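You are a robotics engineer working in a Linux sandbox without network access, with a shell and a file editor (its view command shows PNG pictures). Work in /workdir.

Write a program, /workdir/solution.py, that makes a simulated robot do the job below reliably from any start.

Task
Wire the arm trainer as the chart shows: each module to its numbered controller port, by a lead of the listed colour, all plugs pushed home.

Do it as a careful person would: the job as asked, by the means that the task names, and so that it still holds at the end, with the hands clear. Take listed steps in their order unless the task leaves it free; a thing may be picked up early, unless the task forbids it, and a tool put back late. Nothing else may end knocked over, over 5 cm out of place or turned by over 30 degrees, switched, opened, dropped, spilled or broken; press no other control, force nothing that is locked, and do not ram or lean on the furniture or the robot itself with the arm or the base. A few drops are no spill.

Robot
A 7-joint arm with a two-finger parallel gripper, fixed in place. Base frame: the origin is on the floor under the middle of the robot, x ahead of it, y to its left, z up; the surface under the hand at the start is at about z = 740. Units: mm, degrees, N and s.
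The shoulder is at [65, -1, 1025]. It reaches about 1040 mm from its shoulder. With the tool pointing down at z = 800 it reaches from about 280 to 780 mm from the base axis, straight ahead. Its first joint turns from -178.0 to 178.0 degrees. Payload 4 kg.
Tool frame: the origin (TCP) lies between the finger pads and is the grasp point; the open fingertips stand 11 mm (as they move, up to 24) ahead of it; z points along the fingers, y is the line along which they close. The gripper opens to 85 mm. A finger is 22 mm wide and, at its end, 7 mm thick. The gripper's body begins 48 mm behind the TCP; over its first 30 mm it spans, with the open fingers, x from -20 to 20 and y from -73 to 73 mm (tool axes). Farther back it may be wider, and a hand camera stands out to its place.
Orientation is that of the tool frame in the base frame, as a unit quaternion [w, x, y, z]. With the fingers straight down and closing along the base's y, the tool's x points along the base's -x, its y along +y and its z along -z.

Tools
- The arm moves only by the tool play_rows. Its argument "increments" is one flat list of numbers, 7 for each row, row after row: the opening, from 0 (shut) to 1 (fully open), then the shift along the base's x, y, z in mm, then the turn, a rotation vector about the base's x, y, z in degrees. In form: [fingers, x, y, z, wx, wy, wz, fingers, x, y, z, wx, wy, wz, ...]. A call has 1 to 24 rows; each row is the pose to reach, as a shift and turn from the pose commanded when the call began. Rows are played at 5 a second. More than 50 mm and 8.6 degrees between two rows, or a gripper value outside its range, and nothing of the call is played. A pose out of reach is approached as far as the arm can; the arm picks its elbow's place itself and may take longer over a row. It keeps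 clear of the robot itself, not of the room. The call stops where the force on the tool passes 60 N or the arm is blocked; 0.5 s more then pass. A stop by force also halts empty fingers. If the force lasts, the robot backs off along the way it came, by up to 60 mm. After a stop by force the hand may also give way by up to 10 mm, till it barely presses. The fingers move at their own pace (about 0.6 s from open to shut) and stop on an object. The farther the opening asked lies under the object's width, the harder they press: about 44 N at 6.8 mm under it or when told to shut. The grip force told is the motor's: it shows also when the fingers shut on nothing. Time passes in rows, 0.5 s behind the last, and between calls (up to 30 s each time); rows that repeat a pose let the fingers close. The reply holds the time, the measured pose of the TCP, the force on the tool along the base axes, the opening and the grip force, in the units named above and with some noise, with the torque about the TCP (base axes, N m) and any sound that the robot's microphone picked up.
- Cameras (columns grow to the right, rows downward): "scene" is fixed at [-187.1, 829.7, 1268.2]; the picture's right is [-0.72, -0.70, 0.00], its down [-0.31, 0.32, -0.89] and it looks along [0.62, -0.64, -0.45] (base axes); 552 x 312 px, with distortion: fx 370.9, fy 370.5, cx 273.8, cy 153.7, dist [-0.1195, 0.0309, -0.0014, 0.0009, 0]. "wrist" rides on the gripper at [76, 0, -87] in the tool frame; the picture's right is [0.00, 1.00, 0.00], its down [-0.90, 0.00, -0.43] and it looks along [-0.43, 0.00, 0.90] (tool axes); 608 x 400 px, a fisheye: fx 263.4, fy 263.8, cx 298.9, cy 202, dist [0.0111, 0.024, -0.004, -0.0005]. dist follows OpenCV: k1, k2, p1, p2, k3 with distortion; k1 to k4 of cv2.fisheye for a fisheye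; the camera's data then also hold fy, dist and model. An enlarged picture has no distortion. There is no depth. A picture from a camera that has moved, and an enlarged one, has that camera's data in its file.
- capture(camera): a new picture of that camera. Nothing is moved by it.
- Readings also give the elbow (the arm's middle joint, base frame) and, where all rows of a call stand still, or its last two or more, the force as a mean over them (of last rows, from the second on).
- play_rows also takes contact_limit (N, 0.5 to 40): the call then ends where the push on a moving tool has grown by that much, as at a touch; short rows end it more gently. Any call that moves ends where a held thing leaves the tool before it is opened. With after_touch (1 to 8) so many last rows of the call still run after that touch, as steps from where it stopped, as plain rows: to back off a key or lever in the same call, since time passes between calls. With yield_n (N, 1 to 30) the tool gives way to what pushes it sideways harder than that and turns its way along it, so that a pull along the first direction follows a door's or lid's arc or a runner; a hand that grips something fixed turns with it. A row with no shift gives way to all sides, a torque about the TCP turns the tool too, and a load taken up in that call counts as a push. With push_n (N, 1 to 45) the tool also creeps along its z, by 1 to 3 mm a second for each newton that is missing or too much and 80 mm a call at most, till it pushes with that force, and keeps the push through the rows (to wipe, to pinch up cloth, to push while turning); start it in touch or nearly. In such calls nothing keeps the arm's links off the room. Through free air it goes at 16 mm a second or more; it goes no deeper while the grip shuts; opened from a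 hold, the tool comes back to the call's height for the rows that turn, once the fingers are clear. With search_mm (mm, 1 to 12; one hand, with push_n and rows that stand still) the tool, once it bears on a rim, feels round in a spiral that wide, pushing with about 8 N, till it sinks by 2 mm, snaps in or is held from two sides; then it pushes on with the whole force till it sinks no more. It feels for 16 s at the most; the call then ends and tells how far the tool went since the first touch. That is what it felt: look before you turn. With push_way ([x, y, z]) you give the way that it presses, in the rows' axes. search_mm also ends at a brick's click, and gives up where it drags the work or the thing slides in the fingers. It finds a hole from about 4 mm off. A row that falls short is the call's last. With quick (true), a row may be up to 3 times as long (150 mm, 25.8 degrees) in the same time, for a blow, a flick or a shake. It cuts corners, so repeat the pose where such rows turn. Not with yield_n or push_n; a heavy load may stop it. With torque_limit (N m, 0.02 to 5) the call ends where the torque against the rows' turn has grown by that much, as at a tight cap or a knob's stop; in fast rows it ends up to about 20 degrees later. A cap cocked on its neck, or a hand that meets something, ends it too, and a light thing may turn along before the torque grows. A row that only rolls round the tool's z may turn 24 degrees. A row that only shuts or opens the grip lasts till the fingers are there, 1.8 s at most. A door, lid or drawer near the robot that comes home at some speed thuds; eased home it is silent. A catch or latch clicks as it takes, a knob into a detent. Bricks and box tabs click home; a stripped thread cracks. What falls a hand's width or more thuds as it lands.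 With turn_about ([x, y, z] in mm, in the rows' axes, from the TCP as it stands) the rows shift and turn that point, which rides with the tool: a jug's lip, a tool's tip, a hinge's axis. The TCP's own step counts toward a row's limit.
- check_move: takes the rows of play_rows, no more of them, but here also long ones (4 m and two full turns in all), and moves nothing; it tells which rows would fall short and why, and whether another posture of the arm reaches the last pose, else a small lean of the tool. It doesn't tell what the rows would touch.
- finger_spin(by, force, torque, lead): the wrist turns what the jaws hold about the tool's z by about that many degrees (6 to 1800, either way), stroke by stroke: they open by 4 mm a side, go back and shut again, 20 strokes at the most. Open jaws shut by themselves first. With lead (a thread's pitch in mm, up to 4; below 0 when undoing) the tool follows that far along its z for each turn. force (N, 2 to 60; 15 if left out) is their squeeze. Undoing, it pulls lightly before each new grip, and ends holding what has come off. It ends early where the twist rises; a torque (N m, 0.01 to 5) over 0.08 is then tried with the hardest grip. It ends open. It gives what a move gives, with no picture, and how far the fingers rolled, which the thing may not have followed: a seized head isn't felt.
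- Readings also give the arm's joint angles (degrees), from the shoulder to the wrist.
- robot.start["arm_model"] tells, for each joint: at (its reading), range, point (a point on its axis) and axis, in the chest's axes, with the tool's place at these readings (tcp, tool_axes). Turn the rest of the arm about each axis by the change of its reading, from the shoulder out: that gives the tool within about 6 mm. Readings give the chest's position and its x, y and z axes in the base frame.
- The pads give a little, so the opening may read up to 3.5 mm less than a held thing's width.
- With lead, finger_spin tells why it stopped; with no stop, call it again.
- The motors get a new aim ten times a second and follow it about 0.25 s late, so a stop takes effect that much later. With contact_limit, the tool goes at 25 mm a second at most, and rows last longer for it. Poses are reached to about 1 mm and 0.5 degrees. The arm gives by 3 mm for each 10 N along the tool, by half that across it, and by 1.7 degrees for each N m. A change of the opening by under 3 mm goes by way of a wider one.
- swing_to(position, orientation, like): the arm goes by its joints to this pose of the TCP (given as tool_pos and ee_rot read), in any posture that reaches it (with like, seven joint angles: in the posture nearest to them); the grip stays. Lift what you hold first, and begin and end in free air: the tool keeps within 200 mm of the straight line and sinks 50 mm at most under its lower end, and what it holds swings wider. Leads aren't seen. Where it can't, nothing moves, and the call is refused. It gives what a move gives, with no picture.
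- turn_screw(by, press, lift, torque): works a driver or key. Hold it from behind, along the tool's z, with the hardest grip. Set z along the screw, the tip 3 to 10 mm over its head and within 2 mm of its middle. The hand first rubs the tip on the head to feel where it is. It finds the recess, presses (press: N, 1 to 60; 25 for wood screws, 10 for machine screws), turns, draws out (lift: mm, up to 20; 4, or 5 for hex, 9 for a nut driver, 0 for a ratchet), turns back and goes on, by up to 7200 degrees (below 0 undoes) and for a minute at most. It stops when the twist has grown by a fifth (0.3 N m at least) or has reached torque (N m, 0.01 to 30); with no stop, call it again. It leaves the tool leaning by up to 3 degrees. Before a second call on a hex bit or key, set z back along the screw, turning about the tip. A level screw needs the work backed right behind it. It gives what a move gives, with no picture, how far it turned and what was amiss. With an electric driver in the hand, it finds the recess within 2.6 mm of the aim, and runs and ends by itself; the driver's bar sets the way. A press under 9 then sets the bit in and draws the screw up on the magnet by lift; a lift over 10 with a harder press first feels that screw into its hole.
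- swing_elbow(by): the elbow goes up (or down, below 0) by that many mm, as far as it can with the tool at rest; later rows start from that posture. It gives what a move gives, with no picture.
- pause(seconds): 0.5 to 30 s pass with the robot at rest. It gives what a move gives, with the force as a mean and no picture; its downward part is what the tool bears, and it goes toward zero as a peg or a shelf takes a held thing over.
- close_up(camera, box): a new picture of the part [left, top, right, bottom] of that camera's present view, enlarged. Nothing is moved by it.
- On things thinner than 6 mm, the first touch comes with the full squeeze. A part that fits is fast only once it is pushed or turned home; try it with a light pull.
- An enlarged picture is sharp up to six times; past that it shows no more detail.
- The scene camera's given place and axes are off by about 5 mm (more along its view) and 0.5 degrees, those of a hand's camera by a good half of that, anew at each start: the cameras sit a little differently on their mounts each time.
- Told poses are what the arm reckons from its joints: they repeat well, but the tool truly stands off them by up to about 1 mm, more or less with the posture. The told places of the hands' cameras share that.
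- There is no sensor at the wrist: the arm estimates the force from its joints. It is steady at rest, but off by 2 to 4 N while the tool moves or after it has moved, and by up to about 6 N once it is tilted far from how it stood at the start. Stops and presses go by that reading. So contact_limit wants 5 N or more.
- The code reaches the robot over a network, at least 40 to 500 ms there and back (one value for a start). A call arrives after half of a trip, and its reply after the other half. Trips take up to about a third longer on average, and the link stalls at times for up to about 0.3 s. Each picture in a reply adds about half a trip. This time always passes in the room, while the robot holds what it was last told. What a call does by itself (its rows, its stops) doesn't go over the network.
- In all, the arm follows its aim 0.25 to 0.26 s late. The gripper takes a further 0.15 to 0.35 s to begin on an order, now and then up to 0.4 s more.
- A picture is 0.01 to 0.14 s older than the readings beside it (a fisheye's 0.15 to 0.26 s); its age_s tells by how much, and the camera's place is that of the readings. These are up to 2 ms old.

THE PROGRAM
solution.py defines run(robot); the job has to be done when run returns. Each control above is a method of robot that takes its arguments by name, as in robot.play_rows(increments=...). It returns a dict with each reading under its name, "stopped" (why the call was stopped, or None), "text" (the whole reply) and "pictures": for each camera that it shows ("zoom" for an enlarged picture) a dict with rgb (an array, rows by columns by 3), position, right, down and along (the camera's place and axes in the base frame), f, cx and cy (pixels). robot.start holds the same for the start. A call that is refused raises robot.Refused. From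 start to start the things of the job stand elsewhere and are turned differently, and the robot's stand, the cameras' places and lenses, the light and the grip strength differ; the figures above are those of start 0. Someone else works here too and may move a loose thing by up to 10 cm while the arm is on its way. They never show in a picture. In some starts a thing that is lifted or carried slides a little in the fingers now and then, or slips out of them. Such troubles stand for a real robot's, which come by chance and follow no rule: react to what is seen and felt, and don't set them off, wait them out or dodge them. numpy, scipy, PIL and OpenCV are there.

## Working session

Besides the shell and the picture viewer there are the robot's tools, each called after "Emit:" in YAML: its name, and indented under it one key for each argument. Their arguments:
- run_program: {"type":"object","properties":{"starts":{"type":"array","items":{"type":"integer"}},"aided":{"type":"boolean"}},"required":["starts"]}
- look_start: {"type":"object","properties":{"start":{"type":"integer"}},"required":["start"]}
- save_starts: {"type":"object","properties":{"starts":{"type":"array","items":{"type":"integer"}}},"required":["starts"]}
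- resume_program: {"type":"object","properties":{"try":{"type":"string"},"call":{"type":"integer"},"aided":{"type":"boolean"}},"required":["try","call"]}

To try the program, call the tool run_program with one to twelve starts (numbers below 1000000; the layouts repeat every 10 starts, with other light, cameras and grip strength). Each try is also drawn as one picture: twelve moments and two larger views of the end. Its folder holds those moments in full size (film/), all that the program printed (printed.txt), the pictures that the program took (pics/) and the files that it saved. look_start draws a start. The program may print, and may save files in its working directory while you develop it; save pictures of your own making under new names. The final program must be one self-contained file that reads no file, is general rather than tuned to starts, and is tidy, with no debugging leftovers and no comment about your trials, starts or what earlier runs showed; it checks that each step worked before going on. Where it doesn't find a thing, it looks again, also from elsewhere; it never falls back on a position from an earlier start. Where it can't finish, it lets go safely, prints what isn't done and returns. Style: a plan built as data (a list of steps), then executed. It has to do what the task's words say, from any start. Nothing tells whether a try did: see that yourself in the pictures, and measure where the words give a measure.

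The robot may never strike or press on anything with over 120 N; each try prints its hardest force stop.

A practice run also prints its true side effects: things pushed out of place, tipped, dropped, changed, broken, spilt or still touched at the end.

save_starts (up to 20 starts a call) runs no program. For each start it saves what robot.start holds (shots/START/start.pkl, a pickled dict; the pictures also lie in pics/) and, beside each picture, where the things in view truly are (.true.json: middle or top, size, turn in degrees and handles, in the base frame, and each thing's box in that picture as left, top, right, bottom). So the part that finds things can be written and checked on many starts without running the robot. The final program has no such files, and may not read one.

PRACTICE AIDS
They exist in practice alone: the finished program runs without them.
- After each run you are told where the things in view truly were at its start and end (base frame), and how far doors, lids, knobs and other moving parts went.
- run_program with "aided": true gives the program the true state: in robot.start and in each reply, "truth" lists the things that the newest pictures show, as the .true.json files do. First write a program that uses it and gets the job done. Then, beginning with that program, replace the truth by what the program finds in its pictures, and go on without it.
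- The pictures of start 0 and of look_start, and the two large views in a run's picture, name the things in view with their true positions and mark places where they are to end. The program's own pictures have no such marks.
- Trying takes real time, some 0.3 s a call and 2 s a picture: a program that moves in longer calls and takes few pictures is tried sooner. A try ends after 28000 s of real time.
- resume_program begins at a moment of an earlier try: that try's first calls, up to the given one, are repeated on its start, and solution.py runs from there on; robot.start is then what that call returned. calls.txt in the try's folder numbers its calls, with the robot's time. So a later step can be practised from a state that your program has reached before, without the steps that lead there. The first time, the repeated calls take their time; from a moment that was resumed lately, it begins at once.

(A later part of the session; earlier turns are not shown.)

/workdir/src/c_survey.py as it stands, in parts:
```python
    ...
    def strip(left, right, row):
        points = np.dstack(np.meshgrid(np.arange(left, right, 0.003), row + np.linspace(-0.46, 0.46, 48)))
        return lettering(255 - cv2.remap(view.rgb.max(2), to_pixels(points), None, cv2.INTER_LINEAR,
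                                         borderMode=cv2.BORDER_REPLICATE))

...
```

```bash
cd /workdir; ls runs; python dev/summ.py '013_start3*' 2>&1 | head -120
```

```text
002_start1
003_start0
004_start0
005_start0
005_start1
005_start2
005_start3
005_start4
005_start5
005_start6
005_start7
005_start8
005_start9
006_start0
007_start0
008_start10
008_start13
008_start15
008_start17
009_start10
009_start17
010_start10
010_start17
011_start20
011_start23
012_start21
012_start22
012_start23
012_start24
012_start25
012_start26
012_start27
012_start28
013_start30
013_start31
013_start32
013_start33
013_start34
013_start35
013_start36
013_start37
014_start31
014_start36
015_start33
016_start31
016_start36
017_start33
013_start30
  23@44s row8 : P25(-274,-54,h0)g5 lay(42,4,h46) I12/-4nxnxnxnxnxnxnxnx **78 the plug doesn't go in** put(-51,10,h-179) P92(-49,10,h123)g15 **95 the fingers landed on something** P103(-54,6,h101)g12 lay(42,4,h46) I12/176 **117 the plug has slid too far in the fingers** put(-51,11,h-179) SWING125 P131(-50,10,h157)g5 OPENING134 lay(42,4,h46) I12/86nx SWEEP153nx SWEEP164nx SWEEP175nx SWEEP186nx SWEEP197nx SWEEP208nx SWEEP219nx **229 the plug doesn't go in** put(-51,10,h-179) P242(-52,5,h134)g15 lay(42,4,h46) I12/-4nxnxnxnxnxnxnxnx **294 the plug doesn't go in** put(-51,10,h-179) SWING303 P309(75,-11,h-23)g5 lay(42,3,h46) I12/-4.! UNPLUG335 <341 pop> lay(42,4,h46) I12/6xxxxxx.! UNPLUG391 <397 pop> lay(42,4,h46) I12/6xnxxxnxxxx **445 the plug doesn't go in** put(-51,10,h-179) SWING454 P460(-44,14,h-161)g11 lay(-144,-17,h-179) I4/-14nx SWEEP480nxnxnxnxnxnxnx **520 the plug doesn't go in** ABORT
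013_start31
  23@39s row8 : P25(-274,-53,h-0)g5 lay(43,2,h45) I12/175.! P52(19,-43,h78)g34 put(43,20,h14) P67(58,41,h37)g10 I4/145.!
  87@163s row5 : P89(-276,-124,h0)g5 lay(323,76,h-0) I15/175 **104 the plug has slid too far in the fingers** put(381,-68,h-0) P118(374,-61,h49)g10 OVER118 lay(287,-76,h-15) SHORT127 SHORT128 SHORT130 SWING130 REFUSED131 **131 swing_to was refused: it found no way th** put(389,-76,h-30) SWING139 P145(396,-72,h-57)g9 OVER145 lay(288,-76,h-15) I9/155.! P173(260,-106,h-15)g12 OVER173 I15/-76.!
  193@403s row1 : P195(-275,53,h0)g10 lay(-297,73,h180) I1/-25.! P222(-330,95,h-174)g18 put(-314,73,h180) P238(-318,77,h-163)g18 I13/-16n.!
  259@531s row6 : P261(275,-164,h180)g18 lay(321,-144,h-0) I14/175 **275 the plug has slid too far in the fingers** put(389,-128,h15) SWING284 P290(326,-168,h-37)g11 lay(-315,-80,h-165) I0/-15n.! P318(-289,-53,h-102)g18 I14/-75.!
  339@705s row7 : P341(-274,124,h0)g12 lay(-357,-71,h-165) I18/-65.! SWING365 P371(-239,-69,h-139)g21 put(-365,56,h180) P386(-360,61,h172)g7 I2/-76x.!
  412@861s row4 : P414(274,-92,h180)g27 OVER414 lay(-267,140,h65) put(-392,-122,h-135) P435(-290,121,h73)g10 lay(271,-42,h-1) I7/164.! SWING457 P463(255,-62,h33)g34 OPENING466 put(271,-42,h-0) P481(269,-45,h26)g48 put(271,-42,h-0) P496(269,-46,h24)g18 I17/-55.!
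  516@1057s row10: P518(-275,19,h0)g5 lay(296,-84,h-15) I8/-155nxxx.! P560(285,-108,h-17)g10 I16/-36.!
  580@1172s row2 : P582(276,53,h-180)g27 lay(-267,140,h65) put(-392,-122,h-135) P603(-392,-120,h-134)g5 lay(-366,-79,h-166) I10/14.! P631(-360,-83,h-173)g7 I3/15.!
  652@1324s row3 : P654(272,123,h179)g22 lay(-267,141,h65) put(-392,-121,h-135) P674(-388,-118,h-139)g5 lay(-365,74,h179) I11/4.! SWING696 P702(-362,50,h175)g7 OPENING705 I5/-25.!
  727@1474s row9 : P729(275,-11,h173)g41 lay(-399,-147,h-105) put(-322,132,h75) P750(-322,135,h62)g5 lay(288,-42,h-0) I6/-85x.! P782(264,-43,h-25)g10 I19/-35.!
  END cpu 160.33 real 4056.47 t 1623.8
013_start32 SWING13
  24@46s row8 : P26(-274,-53,h0)g7 lay(-30,97,h103) I12/3nxnxxnxnxnxnxnx **80 the plug doesn't go in** put(51,-8,h-32) SWING88 P94(47,-1,h-41)g7 OPENING97 OPENING100 **100 the fingers didn't close on the plug alo** P108(44,1,h-33)g5 OPENING111 OPENING114 **114 the fingers didn't close on the plug alo** P122(44,1,h-36)g5 OPENING125 OPENING128 **128 the fingers didn't close on the plug alo** P136(41,3,h-36)g34 OPENING140 OPENING143 **143 the fingers didn't close on the plug alo** P151(39,3,h-37)g7 OPENING154 OPENING157 **157 the fingers didn't close on the plug alo** P165(38,5,h-33)g4 OPENING168 lay(-30,97,h103) I12/-27xxxxxxxx **221 the plug doesn't go in** ABORT
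013_start33 SWING13
  24@48s row8 : P26(-275,-53,h-0)g5 lay(43,2,h45) I12/-15 **40 the plug has slid too far in the fingers** put(-50,12,h165) P54(-47,16,h157)g5 OVER54 lay(43,2,h45) I12/-75x.! P87(56,-22,h41)g15 SHORT93 I4/145.!
  108@244s row6 : P110(-276,-19,h0)g5 lay(-314,-46,h180) I0/5.! P137(-315,-37,h-175)g16 I14/-75.!
  158@360s row1 : P160(-275,90,h0)g5 lay(-313,39,h-165) I1/5.! P187(-309,26,h-171)g19 put(-313,73,h180) P203(-315,72,h-177)g5 I13/-75x.!
  229@516s row7 : P231(-275,124,h0)g7 lay(-357,-71,h-165) I18/-45.! HOOKED252 HOOKED255 HOOKED258 HOOKED261 <264 pop> <265 thud> SWING265 P271(-340,-104,h-159)g10 I2/-71xxx.x **310 the plug has slid too far in the fingers** put(-338,-116,h-146) UNSEATED322 P324(-351,-116,h168)g15 OPENING327 OPENING330 **330 the fingers didn't close on the plug alo** P338(-351,-115,h166)g15 OPENING341 OPENING344 **344 the fingers didn't close on the plug alo** UNPLUG350 <356 pop> lay(-353,87,h139) I18/-51.! P378(-338,53,h104)g10 I2/-71.!
  399@888s row2 : P401(315,59,h-176)g20 lay(-293,98,h79) put(-337,-133,h-131) P422(-289,83,h106)g13 lay(-315,39,h139) I10/-11.! SWING444 P450(-300,-1,h113)g5 I3/9.! SWING467
  471@1062s row3 : P473(311,130,h-175)g106 lay(-274,110,h74) put(-338,-116,h-146) SWING489 P495(-354,-119,h-145)g5 lay(-328,-13,h-146) I11/-1nxn.! P528(-302,-19,h-126)g34 put(-348,19,h-161) P543(-347,20,h-146)g6 I5/-21.!
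  564@1276s row5 : P566(-245,-154,h20)g5 lay(318,109,h4) I15/-81nxn. SWEEP595nxxxx.! P634(255,96,h5)g5 OPENING637 I9/-71x.!
  662@1468s row10: P664(333,-151,h-175)g28 lay(265,144,h109) put(361,-129,h-41) SWING680 P686(280,129,h80)g7 lay(301,95,h64) I16/-31.! P714(279,89,h66)g15 I8/-171nxnxxn.!
  749@1664s row4 : P751(328,-80,h-175)g35 lay(-304,-171,h-76) put(-370,86,h94) P772(-372,85,h76)g5 lay(408,147,h19) I17/-81x.! P804(299,109,h19)g55 put(413,79,h19) P819(412,76,h2)g5 OPENING822 OPENING825 **825 the fingers didn't close on the plug alo** P833(412,74,h2)g9 put(417,139,h19) P849(417,140,h19)g5 put(417,139,h19) P865(417,138,h18)g5 put(417,139,h19) P881(417,139,h18)g5 put(417,139,h19) P897(417,138,h17)g5 put(417,139,h19) P913(417,139,h18)g5 put(417,139,h19) P929(418,139,h18)g5 put(417,139,h19) P945(417,139,h18)g5 put(417,139,h19)
  959@2079s row9 : P961(318,30,h-175)g20 lay(280,154,h99) put(327,-132,h-41) SWING977 P983(280,104,h106)g5 lay(286,-33,h4) I6/-81x.! UNPLUG1014 <1021 pop> lay(286,-33,h4) I6/-91.! P1044(234,-31,h25)g18 OPENING1047 OPENING1051 **1051 the fingers didn't close on the plug alo** P1059(240,-31,h30)g41 put(286,-33,h4) P1074(273,-33,h24)g11 I19/-41.!
  1094@2395s row6 : UNPLUG1094 OPENING1100 **1100 the fingers didn't close on the plug alo** ABORT
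013_start34
  23@44s row8 : P25(-278,-54,h0)g5 lay(59,2,h60) I12/175 **39 the plug has slid too far in the fingers** put(-51,11,h165) P52(-50,13,h164)g5 OPENING56 **56 the fingers didn't close on the plug alo** P64(-51,12,h167)g5 lay(59,2,h60) I12/175x.! UNPLUG95 <101 pop> lay(59,2,h60) I12/-5n.n.! UNPLUG134 <140 pop> lay(59,2,h60) I12/-15.! UNPLUG161 <167 pop> lay(59,2,h60) I12/-15.! UNPLUG188 OPENING193 **193 the fingers didn't close on the plug alo** UNPLUG199 OPENING204 **204 the fingers didn't close on the plug alo** UNPLUG210 OPENING215 **215 the fingers didn't close on the plug alo** UNPLUG221 OPENING226 **226 the fingers didn't close on the plug alo** UNPLUG232 OPENING237 **237 the fingers didn't close on the plug alo** ABORT
013_start35
  23@41s row8 : P25(-275,-53,h-0)g7 lay(43,3,h30) I12/175.! SWING47 P53(3,-41,h85)g34 put(51,11,h-0) <63 thud> UNPLUG66 <72 pop> lay(43,3,h30) I12/175.! P94(-1,-43,h75)g34 put(51,11,h-0) P109(51,14,h-9)g5 I4/125.!
  129@262s row6 : P131(-275,19,h0)g10 lay(-314,-47,h180) I0/5.! P157(-318,-51,h-165)g16 I14/-75.!
  178@367s row1 : P180(-275,91,h-0)g7 lay(-314,38,h-165) I1/5.! P207(-318,25,h-179)g19 put(-314,72,h180) P223(-317,71,h165)g17 put(-313,72,h180) P239(-317,68,h166)g17 I13/-15n.!
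  260@527s row7 : P262(-275,125,h0)g5 lay(-365,21,h-165) I18/-55 **276 the plug has slid too far in the fingers** put(-262,140,h45) SWING284 P290(-272,146,h29)g5 OPENING293 lay(-365,21,h-165) I18/-65 **307 the plug has slid too far in the fingers** put(-262,140,h45) SWING315 P321(-267,142,h41)g5 OPENING324 lay(-365,21,h-165) I18/-65 **338 the plug has slid too far in the fingers** put(-271,148,h30) SWING346 P352(-274,152,h32)g5 OPENING355 OPENING358 **358 the fingers didn't close on the plug alo** P366(-356,-2,h-159)g7 lay(-365,22,h-165) I18/-65x.! P399(-321,-1,h131)g19 I2/-75.!
  420@893s row2 : P422(275,54,h180)g27 lay(-263,146,h55) put(-399,-46,h-135) P442(-399,-49,h-155)g5 lay(-339,13,h150) I10/-15.! P470(-357,0,h125)g17 I3/15.! SWING487
  491@1050s row3 : P493(276,125,h180)g20 lay(-263,146,h55) put(-399,-46,h-135) P513(-400,-50,h-159)g5 lay(-365,72,h180) I11/5xxxx.! P560(-362,50,h177)g7 I5/5........ **643 the plug doesn't go in** put(-364,73,h180) P657(-342,73,h133)g15 I5/-25.!
  677@1381s row5 : P679(-275,-125,h-0)g5 lay(315,120,h-0) I15/175.! SWING701 P707(291,115,h21)g10 OPENING710 I9/-145.!
  731@1500s row10: P733(275,-163,h-180)g28 lay(299,136,h105) put(373,-144,h-45) SWING749 P755(312,118,h75)g5 lay(289,77,h-0) I8/-85x.! UNPLUG785 <792 pop> lay(289,77,h-0) I8/-85.! UNPLUG812 <819 pop> lay(289,77,h-0) I8/-85x.! SWING841 UNPLUG845 <852 pop> lay(289,77,h-0) I8/-85.! UNPLUG873 <880 pop> lay(289,77,h-0) I8/-85n.! P902(227,51,h-17)g52 put(289,60,h-0) P917(285,57,h9)g11 I16/-35.! SWING934
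  938@1947s row4 : P940(275,-91,h180)g35 lay(260,128,h115) put(381,-136,h-45) P963(261,109,h129)g6 lay(374,77,h-0) I17/-85.! P990(310,72,h-22)g43 put(330,-67,h-45) P1005(320,-58,h-57)g17 put(391,111,h-0) P1021(380,113,h6)g10 put(391,111,h-0) P1037(380,111,h5)g10 put(391,111,h-0) P1053(381,110,h5)g10 put(391,110,h-0) P1069(381,110,h5)g5 put(391,110,h-0) P1085(380,110,h5)g10 put(391,110,h-0) P1101(380,112,h6)g10 put(391,110,h-0) P1117(381,111,h5)g5 put(391,110,h-0) P1133(381,110,h5)g5 put(391,110,h-0)
  1147@2347s row9 : P1149(275,19,h180)g27 lay(282,136,h105) put(356,-144,h-45) SWING1166 P1172(296,109,h107)g5 lay(381,-119,h-30) I19/175nx **1190 the plug has slid too far in the fingers** ABORT
013_start36 SWING13
  24@45s row8 : P26(-275,-53,h-0)g5 lay(-33,96,h104) I12/-16.! P53(-49,92,h73)g10 I4/134.! SWING70
  74@158s row6 : P76(-275,18,h0)g5 lay(-314,-45,h179) I0/4.! P102(-319,-48,h-164)g16 I14/-76x.!
  128@273s row1 : P130(-275,91,h0)g7 lay(-314,40,h-166) I1/-6.! P157(-310,29,h-172)g17 put(-313,74,h179) P173(-315,74,h-178)g5 I13/-26 **183 the plug has slid too far in the fingers** put(51,10,h-31) P196(51,15,h-55)g14 I13/-36.!
  216@460s row7 : P218(-275,124,h0)g10 lay(-365,57,h179) I18/-76 **232 the plug has slid too far in the fingers** put(-262,141,h44) SWING240 P246(-370,57,h174)g5 lay(-364,57,h179) I18/-66nxnxnxnxn.! P294(-332,13,h117)g17 I2/-86.!
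  315@672s row2 : P317(274,52,h179)g20 lay(-256,141,h59) put(-391,-87,h-151) P338(-390,-85,h-151)g5 lay(-357,-53,h179) I10/-6.! P365(-361,-67,h-178)g7 put(-357,-70,h-166) P381(-361,-72,h-168)g5 put(-357,-70,h-166) P397(-359,-71,h-169)g5 put(-357,-70,h-166) P413(-358,-72,h-169)g5 put(-357,-70,h-166) P429(-360,-71,h-169)g5 put(-357,-70,h-166) P445(-358,-71,h-169)g5 put(-357,-70,h-166) P461(-359,-71,h-169)g5 put(-357,-70,h-166) P477(-359,-71,h-169)g5 put(-357,-70,h-166) P493(-359,-71,h-169)g5 put(-357,-70,h-166) P509(-358,-70,h-169)g5 put(-357,-70,h-166) SWING520
  524@1071s row3 : P526(275,124,h-180)g101 lay(-138,124,h29) put(-391,-19,h-151) SWING541 P547(-391,-18,h-153)g5 lay(-364,74,h179) I11/-6nxn.! P580(-365,41,h-175)g10 I5/-26.!
  601@1237s row5 : P603(-275,-125,h0)g5 lay(306,76,h-1) I15/-86x.! P635(241,65,h2)g48 put(290,93,h44) P650(288,104,h25)g11 I9/-66.!
  670@1382s row10: P672(274,-163,h180)g28 lay(-393,-132,h-116) put(-279,107,h44) P693(-280,107,h36)g5 lay(289,76,h-1) I8/-86x.! SWING720 P726(241,58,h5)g48 put(289,76,h44) P741(286,74,h13)g16 I16/-46x.!
  767@1595s row4 : P769(274,-91,h180)g28 lay(-393,-132,h-116) put(-279,107,h44) SWING785 P791(-280,106,h38)g5 lay(375,109,h14) I17/174.! SWING814 P820(317,78,h22)g10 put(391,75,h14) P836(391,76,h15)g5 put(391,92,h14) P852(391,92,h14)g5 put(382,49,h-1) P868(383,50,h1)g5 put(382,49,h-1) P884(382,50,h0)g5 put(391,92,h14) P900(391,92,h15)g5 put(391,92,h14) P916(391,92,h15)g5 put(382,49,h-1) P932(382,50,h1)g5 put(391,92,h14) P948(391,92,h15)g5 put(382,50,h-1) P964(383,50,h0)g5 put(391,92,h14)
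  978@1987s row9 : P980(274,-19,h-180)g27 OVER980 SHORT985 lay(-394,-132,h-116) SHORT987 put(-279,107,h44) SWING998 P1004(-285,113,h30)g5 lay(346,-97,h-22) I19/178.! P1031(347,-105,h-21)g10 I6/-92x.!
  1056@2164s row2 : P1058(-386,-53,h-179)g5 put(-360,-64,h-172) P1074(-361,-64,h-170)g5 put(-360,-64,h-172) P1090(-361,-64,h-171)g5 put(-360,-64,h-172) P1106(-361,-64,h-171)g5 put(-360,-64,h-172) P1122(-361,-64,h-171)g5 put(-360,-64,h-172) P1138(-361,-64,h-170)g5 put(-360,-64,h-172) P1154(-360,-65,h-169)g5 put(-360,-64,h-172) P1170(-361,-63,h-172)g5 put(-360,-64,h-172) P1186(-360,-64,h-169)g5 put(-360,-64,h-172) P1202(-360,-64,h-170)g5 put(-360,-64,h-172) P1218(-360,-64,h-170)g5 put(-360,-64,h-172) P1234(-360,-64,h-170)g5 put(-360,-64,h-172)
  1248@2491s row4 : P1250(379,25,h4)g7 OPENING1253 put(381,36,h8) P1269(381,37,h7)g5 put(381,36,h8) P1285(380,36,h7)g5 put(379,19,h8) P1301(378,21,h4)g5 put(378,19,h8) P1317(379,20,h3)g7 put(379,19,h8) P1333(380,20,h3)g7 put(379,19,h8) P1349(379,19,h3)g7 put(379,19,h8) P1365(379,20,h4)g5 put(378,19,h8) P1381(378,21,h3)g5 put(381,36,h8) P1397(381,37,h6)g7 put(379,19,h8) P1413(379,20,h2)g7 put(378,19,h8) P1429(379,21,h3)g7 put(378,19,h8)
  1443@2818s row2 : P1445(-360,-64,h-171)g5 put(-360,-64,h-172) P1461(-360,-64,h-169)g5 put(-360,-64,h-172) P1477(-360,-63,h-171)g5 put(-360,-64,h-172) P1493(-361,-65,h-170)g5 put(-360,-64,h-172) P1509(-360,-64,h-170)g5 put(-360,-64,h-172) P1525(-360,-64,h-170)g5 put(-360,-64,h-172) P1541(-360,-65,h-170)g5 put(-360,-64,h-172) P1557(-360,-63,h-170)g5 put(-360,-64,h-172) P1573(-361,-64,h-170)g5 put(-360,-64,h-172) P1589(-360,-64,h-171)g5 put(-359,-64,h-172) P1605(-360,-64,h-170)g5 put(-360,-64,h-172) P1621(-359,-64,h-170)g5 put(-360,-64,h-172)
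  1635@3148s row4 : P1637(379,21,h3)g7 put(379,19,h8) P1653(378,20,h2)g7 put(378,19,h8) P1669(379,20,h3)g7 put(381,36,h8) P1685(380,36,h5)g7 put(381,36,h8) P1701(381,36,h6)g5 put(378,19,h8) P1717(378,20,h3)g5 put(379,19,h8) P1733(379,21,h3)g7 put(379,19,h8) P1749(378,19,h4)g5 put(381,36,h8) P1765(380,37,h8)g5 put(378,19,h8) P1781(378,21,h3)g5 put(379,19,h8) P1797(379,20,h3)g5 put(379,19,h8) P1813(378,20,h2)g7 put(381,36,h8)
  END cpu 399.23 real 7442.13 t 3471.4
013_start37 chart18 chart24 chart30
  END cpu 19.17 real 98.26 t 65.5
```

```bash
cd /workdir; cat dev/expA.py; cat dev/expB.py; cat runs/017_start33/log.txt | cut -c1-220 | tail -30; python dev/summ.py '014*'; python dev/summ.py '016*'
```

```text
def rows(robot, shift, rot=(0, 0, 0), n=4, **k):
    return robot.play_rows(increments=[float(x) for i in range(1, n + 1) for x in (25 / 85, *(np.array(shift) * i / n), *(np.array(rot) * i / n))], **k)
def run(robot):
    st = robot.start; pose = frame(Rotation.from_quat(np.roll(st["ee_rot"], -1)).as_matrix(), st["tool_pos"])
    r0 = rows(robot, -45 * pose[:3, 2], n=9, contact_limit=5); p0 = np.array(r0["tool_pos"])
    r = rows(robot, 120 * UP, n=24, contact_limit=5)
    for swerve in (0, 60, -60):
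        if not r["stopped"]: break
        pull = unit((np.array(r["force"]) - r0["force"]) * [1, 1, 0]); dbg("pull", bearing(pull) + 44)
        r = rows(robot, p0 - r["tool_pos"], n=2)
        r = rows(robot, euler("Z", swerve) @ pull * 45, n=9, contact_limit=5)
        r = rows(robot, 120 * UP, n=24, contact_limit=5)
    rows(robot, 60 * UP, n=12, contact_limit=5)
def truth_now(w, tag, pic=None):
    held = w.arm.pose @ w.grip
    r = w.arm.call("capture", camera="scene"); D = inv(w.bench.deck)
    ts = [t for t in r.get("truth", []) if t["name"] == w.colour + " plug"]
    ts = [t for t in ts if norm(np.array(t["centre"]) - place(held)) > 20 and apply(D, np.array(t["centre"], float))[0] < 200]
    pred = apply(w.arm.pose, [0, 0, 0]) - place(w.hanging(w.arm.pose[:3, :3], np.zeros(3)))
    dbg("   TRUE", tag, *[(apply(D, np.array(t["centre"], float)).round().tolist(), t["tilt"]) for t in ts], "pred hang", apply(D, pred + 24 * UP).round(), "boot", apply(D, apply(held, BOOT)).round(), "pin", (D[:3, :3] @ held[:3, 0]), "side", round(float(wrap(tilt_and_spin(w.arm.pose)[1] - bearing(w.bench.deck[:3, 0])))))
    if pic:
        sv = View.of(r["pictures"]["scene"]); p = (place(held) + w.goal) / 2 + 20 * UP; px = sv.project(p); h = 210 * sv.scale(p)
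        z = w.arm.call("close_up", camera="scene", box=[int(max(px[0] - h, 0)), int(max(px[1] - h, 0)), int(min(px[0] + h, 552)), int(min(px[1] + h, 312))])
        cv2.imwrite(f"x_{pic}.png", z["pictures"]["zoom"]["rgb"][..., ::-1])
def run(robot):
    arm = Arm(robot); bench = Bench(arm); bench.look()
    lead = next(l for l in find_leads(bench) if l.colour == "green")
    step = Step("x", "green", (4, 12), lead.ends); w = Wirer(arm, bench, [step])
    plugs = sorted(w.loose_ends(step), key=w.grasp_cost); w.map_room(plugs); w.pick(plugs[0])
    tip = apply(plugs[1].pose, 0.6 * TIP); mv = arm.move; b0 = bearing(bench.deck[:3, 0])
    left = bench.deck @ frame(euler("Z", -165), (-357, -71, -24)); mid = bench.deck @ frame(euler("Z", 0), (34, -6, 6))
    todo = [(left, 18, 15), (left, 18, -65), (mid, 18, -85)] if bench.deck[0, 3] < 570 else [(mid, 18, -65), (left, 18, -40), (left, 18, -65)]
    for k, (spot, socket, side) in enumerate(todo):
        w.goal = place(spot); n = [0]
        def move(*goals, least=0):
            for g in goals:
                mv(g, least=least); n[0] += 1
                if least: truth_now(w, f"{k}.{n[0]} least {least}", f"{k}_{n[0]}" if least < 10 else None)
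        arm.move = move
        dbg("EXP", k, side); w.lay(tip, spot, w.over(bench.socket(socket), side + b0, 0)); arm.move = mv
        tip = apply(spot, 0.6 * TIP)
[1]   .. play_rows 9 t 574.50 real 12 p [508.7, 250.5, 848.0] F [0.8, 0.2, 0.0] o 24.90 q [44, 51, 58, 106, -81, 80, -42]
[2]   .. play_rows 24 t 576.90 real 21 p [509.3, 250.9, 878.8] F [2.8, 1.6, -1.9] o 24.90 q [44, 48, 58, 104, -78, 81, -45] stopped in row 8: the force on the tool changed by as much as was asked; the commanded pos
[2] pull 78.99
[3]   .. play_rows 2 t 578.10 real 25 p [507.7, 249.0, 848.0] F [0.8, -0.7, 1.5] o 24.90 q [43, 50, 56, 106, -80, 79, -42]
[4]   .. play_rows 9 t 580.80 real 33 p [545.1, 275.2, 847.9] F [0.4, -0.7, -0.2] o 24.90 q [43, 54, 55, 97, -82, 79, -49]
[5]   .. play_rows 24 t 586.30 real 42 p [545.3, 275.2, 968.7] F [2.0, 0.3, 1.5] o 24.90 q [46, 43, 61, 90, -72, 86, -62]
[6]   .. play_rows 12 t 589.50 real 44 p [545.3, 275.4, 1028.5] F [1.2, -0.3, -0.5] o 24.90 q [47, 39, 63, 84, -68, 90, -69]
[6] END cpu 0.48 real 44.83
014_start31
  23@38s row7 : P25(-274,125,h0)g34 lay(-134,-56,h-40) put(-355,132,h150) P46(-357,132,h149)g5 lay(34,-6,h-0) I18/-65n.! P84(-67,-7,h-5)g15 I2/-5.!
  103@197s row10: P105(-275,18,h-0)g5 lay(25,3,h150) I16/-35xxxxxxx.! P205(19,-10,h171)g11 I8/145.! SWING221
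  225@347s row8 : P227(-275,-54,h-0)g5 lay(51,11,h45) I12/175.! SWING259 P265(28,-45,h68)g34 put(51,11,h45) <274 thud> P279(37,-37,h101)g15 I4/-5.!
  END cpu 59.23 real 1024.29 t 476.7
014_start36 SWING13
  24@46s row7 : P26(-275,124,h-0)g10 lay(34,-6,h-0) I18/-85.! P63(-54,-10,h-38)g5 I2/-15.!
  82@158s row10: P84(-276,19,h0)g5 lay(25,2,h150) I16/-35.! P121(14,-8,h164)g10 I8/135.!
  140@266s row8 : P142(-276,-54,h-0)g5 lay(42,2,h60) I12/-16.! SWING174 P180(11,-20,h44)g17 I4/-15.!
  END cpu 45.68 real 710.61 t 377.9
016_start31 P18(-275,-53,h-0)g7 lay(-357,-71,h-165) lay(-357,-71,h-165) lay(34,-6,h0)
  END cpu 10.32 real 230.94 t 107.6
016_start36 SWING13 P19(-275,-53,h0)g10 lay(34,-6,h0) lay(-357,-71,h-165) lay(-357,-71,h-165)
  END cpu 10.09 real 252.58 t 119.4
```

```bash
cd /workdir; python - <<'E'
import re,glob,numpy as np
for f in sorted(glob.glob('runs/01[34]*/log.txt')):
    prev=None; last=''
    for l in open(f):
        if 'fit near' in l: last=l
        if ' pick ' in l or 'UNPLUG' in l: prev=None
        m=re.match(r'\[(\d+)\] held tip \[(.*?)\] angle (\S+) (\S+)',l)
        if m:
            tip=np.array([float(x) for x in m[2].split(',')]); a=float(m[3])
            if prev is not None and (abs(a-prev[1])>4 or np.linalg.norm(tip-prev[0])>2) or float(m[4])<0.75:
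                k=re.search(r'\] (\S+) far .*\] (\S+)$',last.strip())
                print(f[5:16],m[1],'prev',None if prev is None else (prev[0].tolist(),prev[1]),'now',tip.tolist(),a,'near',k[1],'far',k[2])
            prev=tip,a
E
```

```text
013_start30 117 prev ([14.12, 0.15, 48.85], 39.29) now [13.89, 0.35, 51.02] 43.61 near 0.88 far 1.01
013_start30 285 prev ([14.47, -0.2, 48.19], 39.05) now [15.57, -0.32, 48.22] 43.16 near 0.89 far 0.98
013_start30 324 prev ([7.52, 0.49, 51.28], 35.51) now [9.5, -0.36, 49.5] 35.28 near 0.89 far 1.02
013_start31 104 prev ([11.09, 0.02, 47.02], 34.5) now [12.08, 0.54, 48.91] 36.87 near 0.96 far 1.07
013_start31 532 prev ([11.43, -0.0, 47.0], 34.77) now [14.51, -0.23, 45.69] 39.34 near 0.75 far 0.90
013_start31 537 prev ([14.51, -0.23, 45.69], 39.34) now [12.46, 0.13, 49.38] 40.6 near 0.74 far 0.89
013_start32 192 prev ([9.07, 1.28, 62.14], 21.8) now [7.9, 1.76, 67.89] 27.81 near 0.80 far 0.90
013_start33 245 prev ([10.91, -0.25, 46.31], 35.3) now [11.1, -0.32, 46.82] 35.26 near 0.70 far 0.70
013_start33 286 prev ([14.33, 0.39, 48.04], 42.71) now [11.49, 0.71, 53.75] 42.13 near 0.81 far 0.89
013_start33 291 prev ([11.49, 0.71, 53.75], 42.13) now [13.79, 0.2, 48.7] 40.51 near 0.75 far 1.00
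013_start33 296 prev ([13.79, 0.2, 48.7], 40.51) now [4.63, 0.95, 55.81] 17.71 near 0.67 far 0.77
013_start33 305 prev ([4.63, 0.95, 55.81], 17.71) now [13.81, 0.7, 46.74] 40.13 near 0.53 far 0.79
013_start33 310 prev ([13.81, 0.7, 46.74], 40.13) now [17.51, 0.69, 44.54] 55.09 near 0.67 far 0.78
013_start33 459 prev ([11.05, -0.27, 46.81], 34.85) now [11.94, -0.64, 45.92] 38.88 near 0.83 far 0.94
013_start33 701 prev ([11.45, 0.16, 46.66], 35.4) now [13.05, -0.51, 45.87] 40.02 near 0.87 far 1.01
013_start34 121 prev ([9.7, -0.46, 47.47], 37.87) now [-15.31, -0.2, 49.25] -2.43 near 0.59 far 0.76
013_start35 144 prev ([13.99, 0.47, 46.01], 40.32) now [16.74, 0.7, 45.48] 46.49 near 0.84 far 1.10
013_start35 193 prev ([12.27, -0.15, 47.7], 35.75) now [13.01, 0.45, 49.76] 39.57 near 0.97 far 1.07
013_start35 307 prev ([6.95, -0.61, 49.5], 33.85) now [6.83, 0.87, 51.8] 35.87 near 0.99 far 1.08
013_start35 1186 prev ([10.75, 0.18, 46.84], 35.06) now [-0.32, 0.72, 44.59] 8.58 near 0.79 far 0.88
013_start35 1190 prev ([-0.32, 0.72, 44.59], 8.58) now [11.28, 0.71, 47.47] 36.51 near 0.69 far 1.09
013_start36 62 prev ([14.24, 0.33, 45.73], 40.16) now [16.89, 0.4, 45.84] 43.66 near 0.87 far 1.04
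013_start36 144 prev ([11.77, 0.89, 48.52], 35.35) now [14.48, 1.11, 48.28] 41.3 near 0.89 far 1.10
013_start36 232 prev ([14.35, 1.39, 45.78], 40.28) now [17.16, 0.96, 45.96] 45.21 near 0.78 far 0.97
013_start36 617 prev ([11.78, 1.3, 47.93], 35.23) now [14.19, 0.98, 47.78] 36.96 near 0.93 far 1.11
013_start36 750 prev ([16.84, 1.2, 45.44], 44.75) now [19.96, 1.37, 44.12] 49.07 near 0.90 far 1.01
013_start36 1018 prev ([12.09, 0.95, 47.21], 35.41) now [14.91, 0.57, 47.58] 37.94 near 0.89 far 1.00
013_start36 1040 prev ([14.67, 1.24, 46.59], 40.48) now [16.74, 0.37, 46.31] 43.37 near 0.85 far 1.01
014_start36 161 prev ([10.47, 0.64, 47.6], 34.42) now [12.08, 0.25, 49.24] 34.57 near 0.92 far 0.98
```

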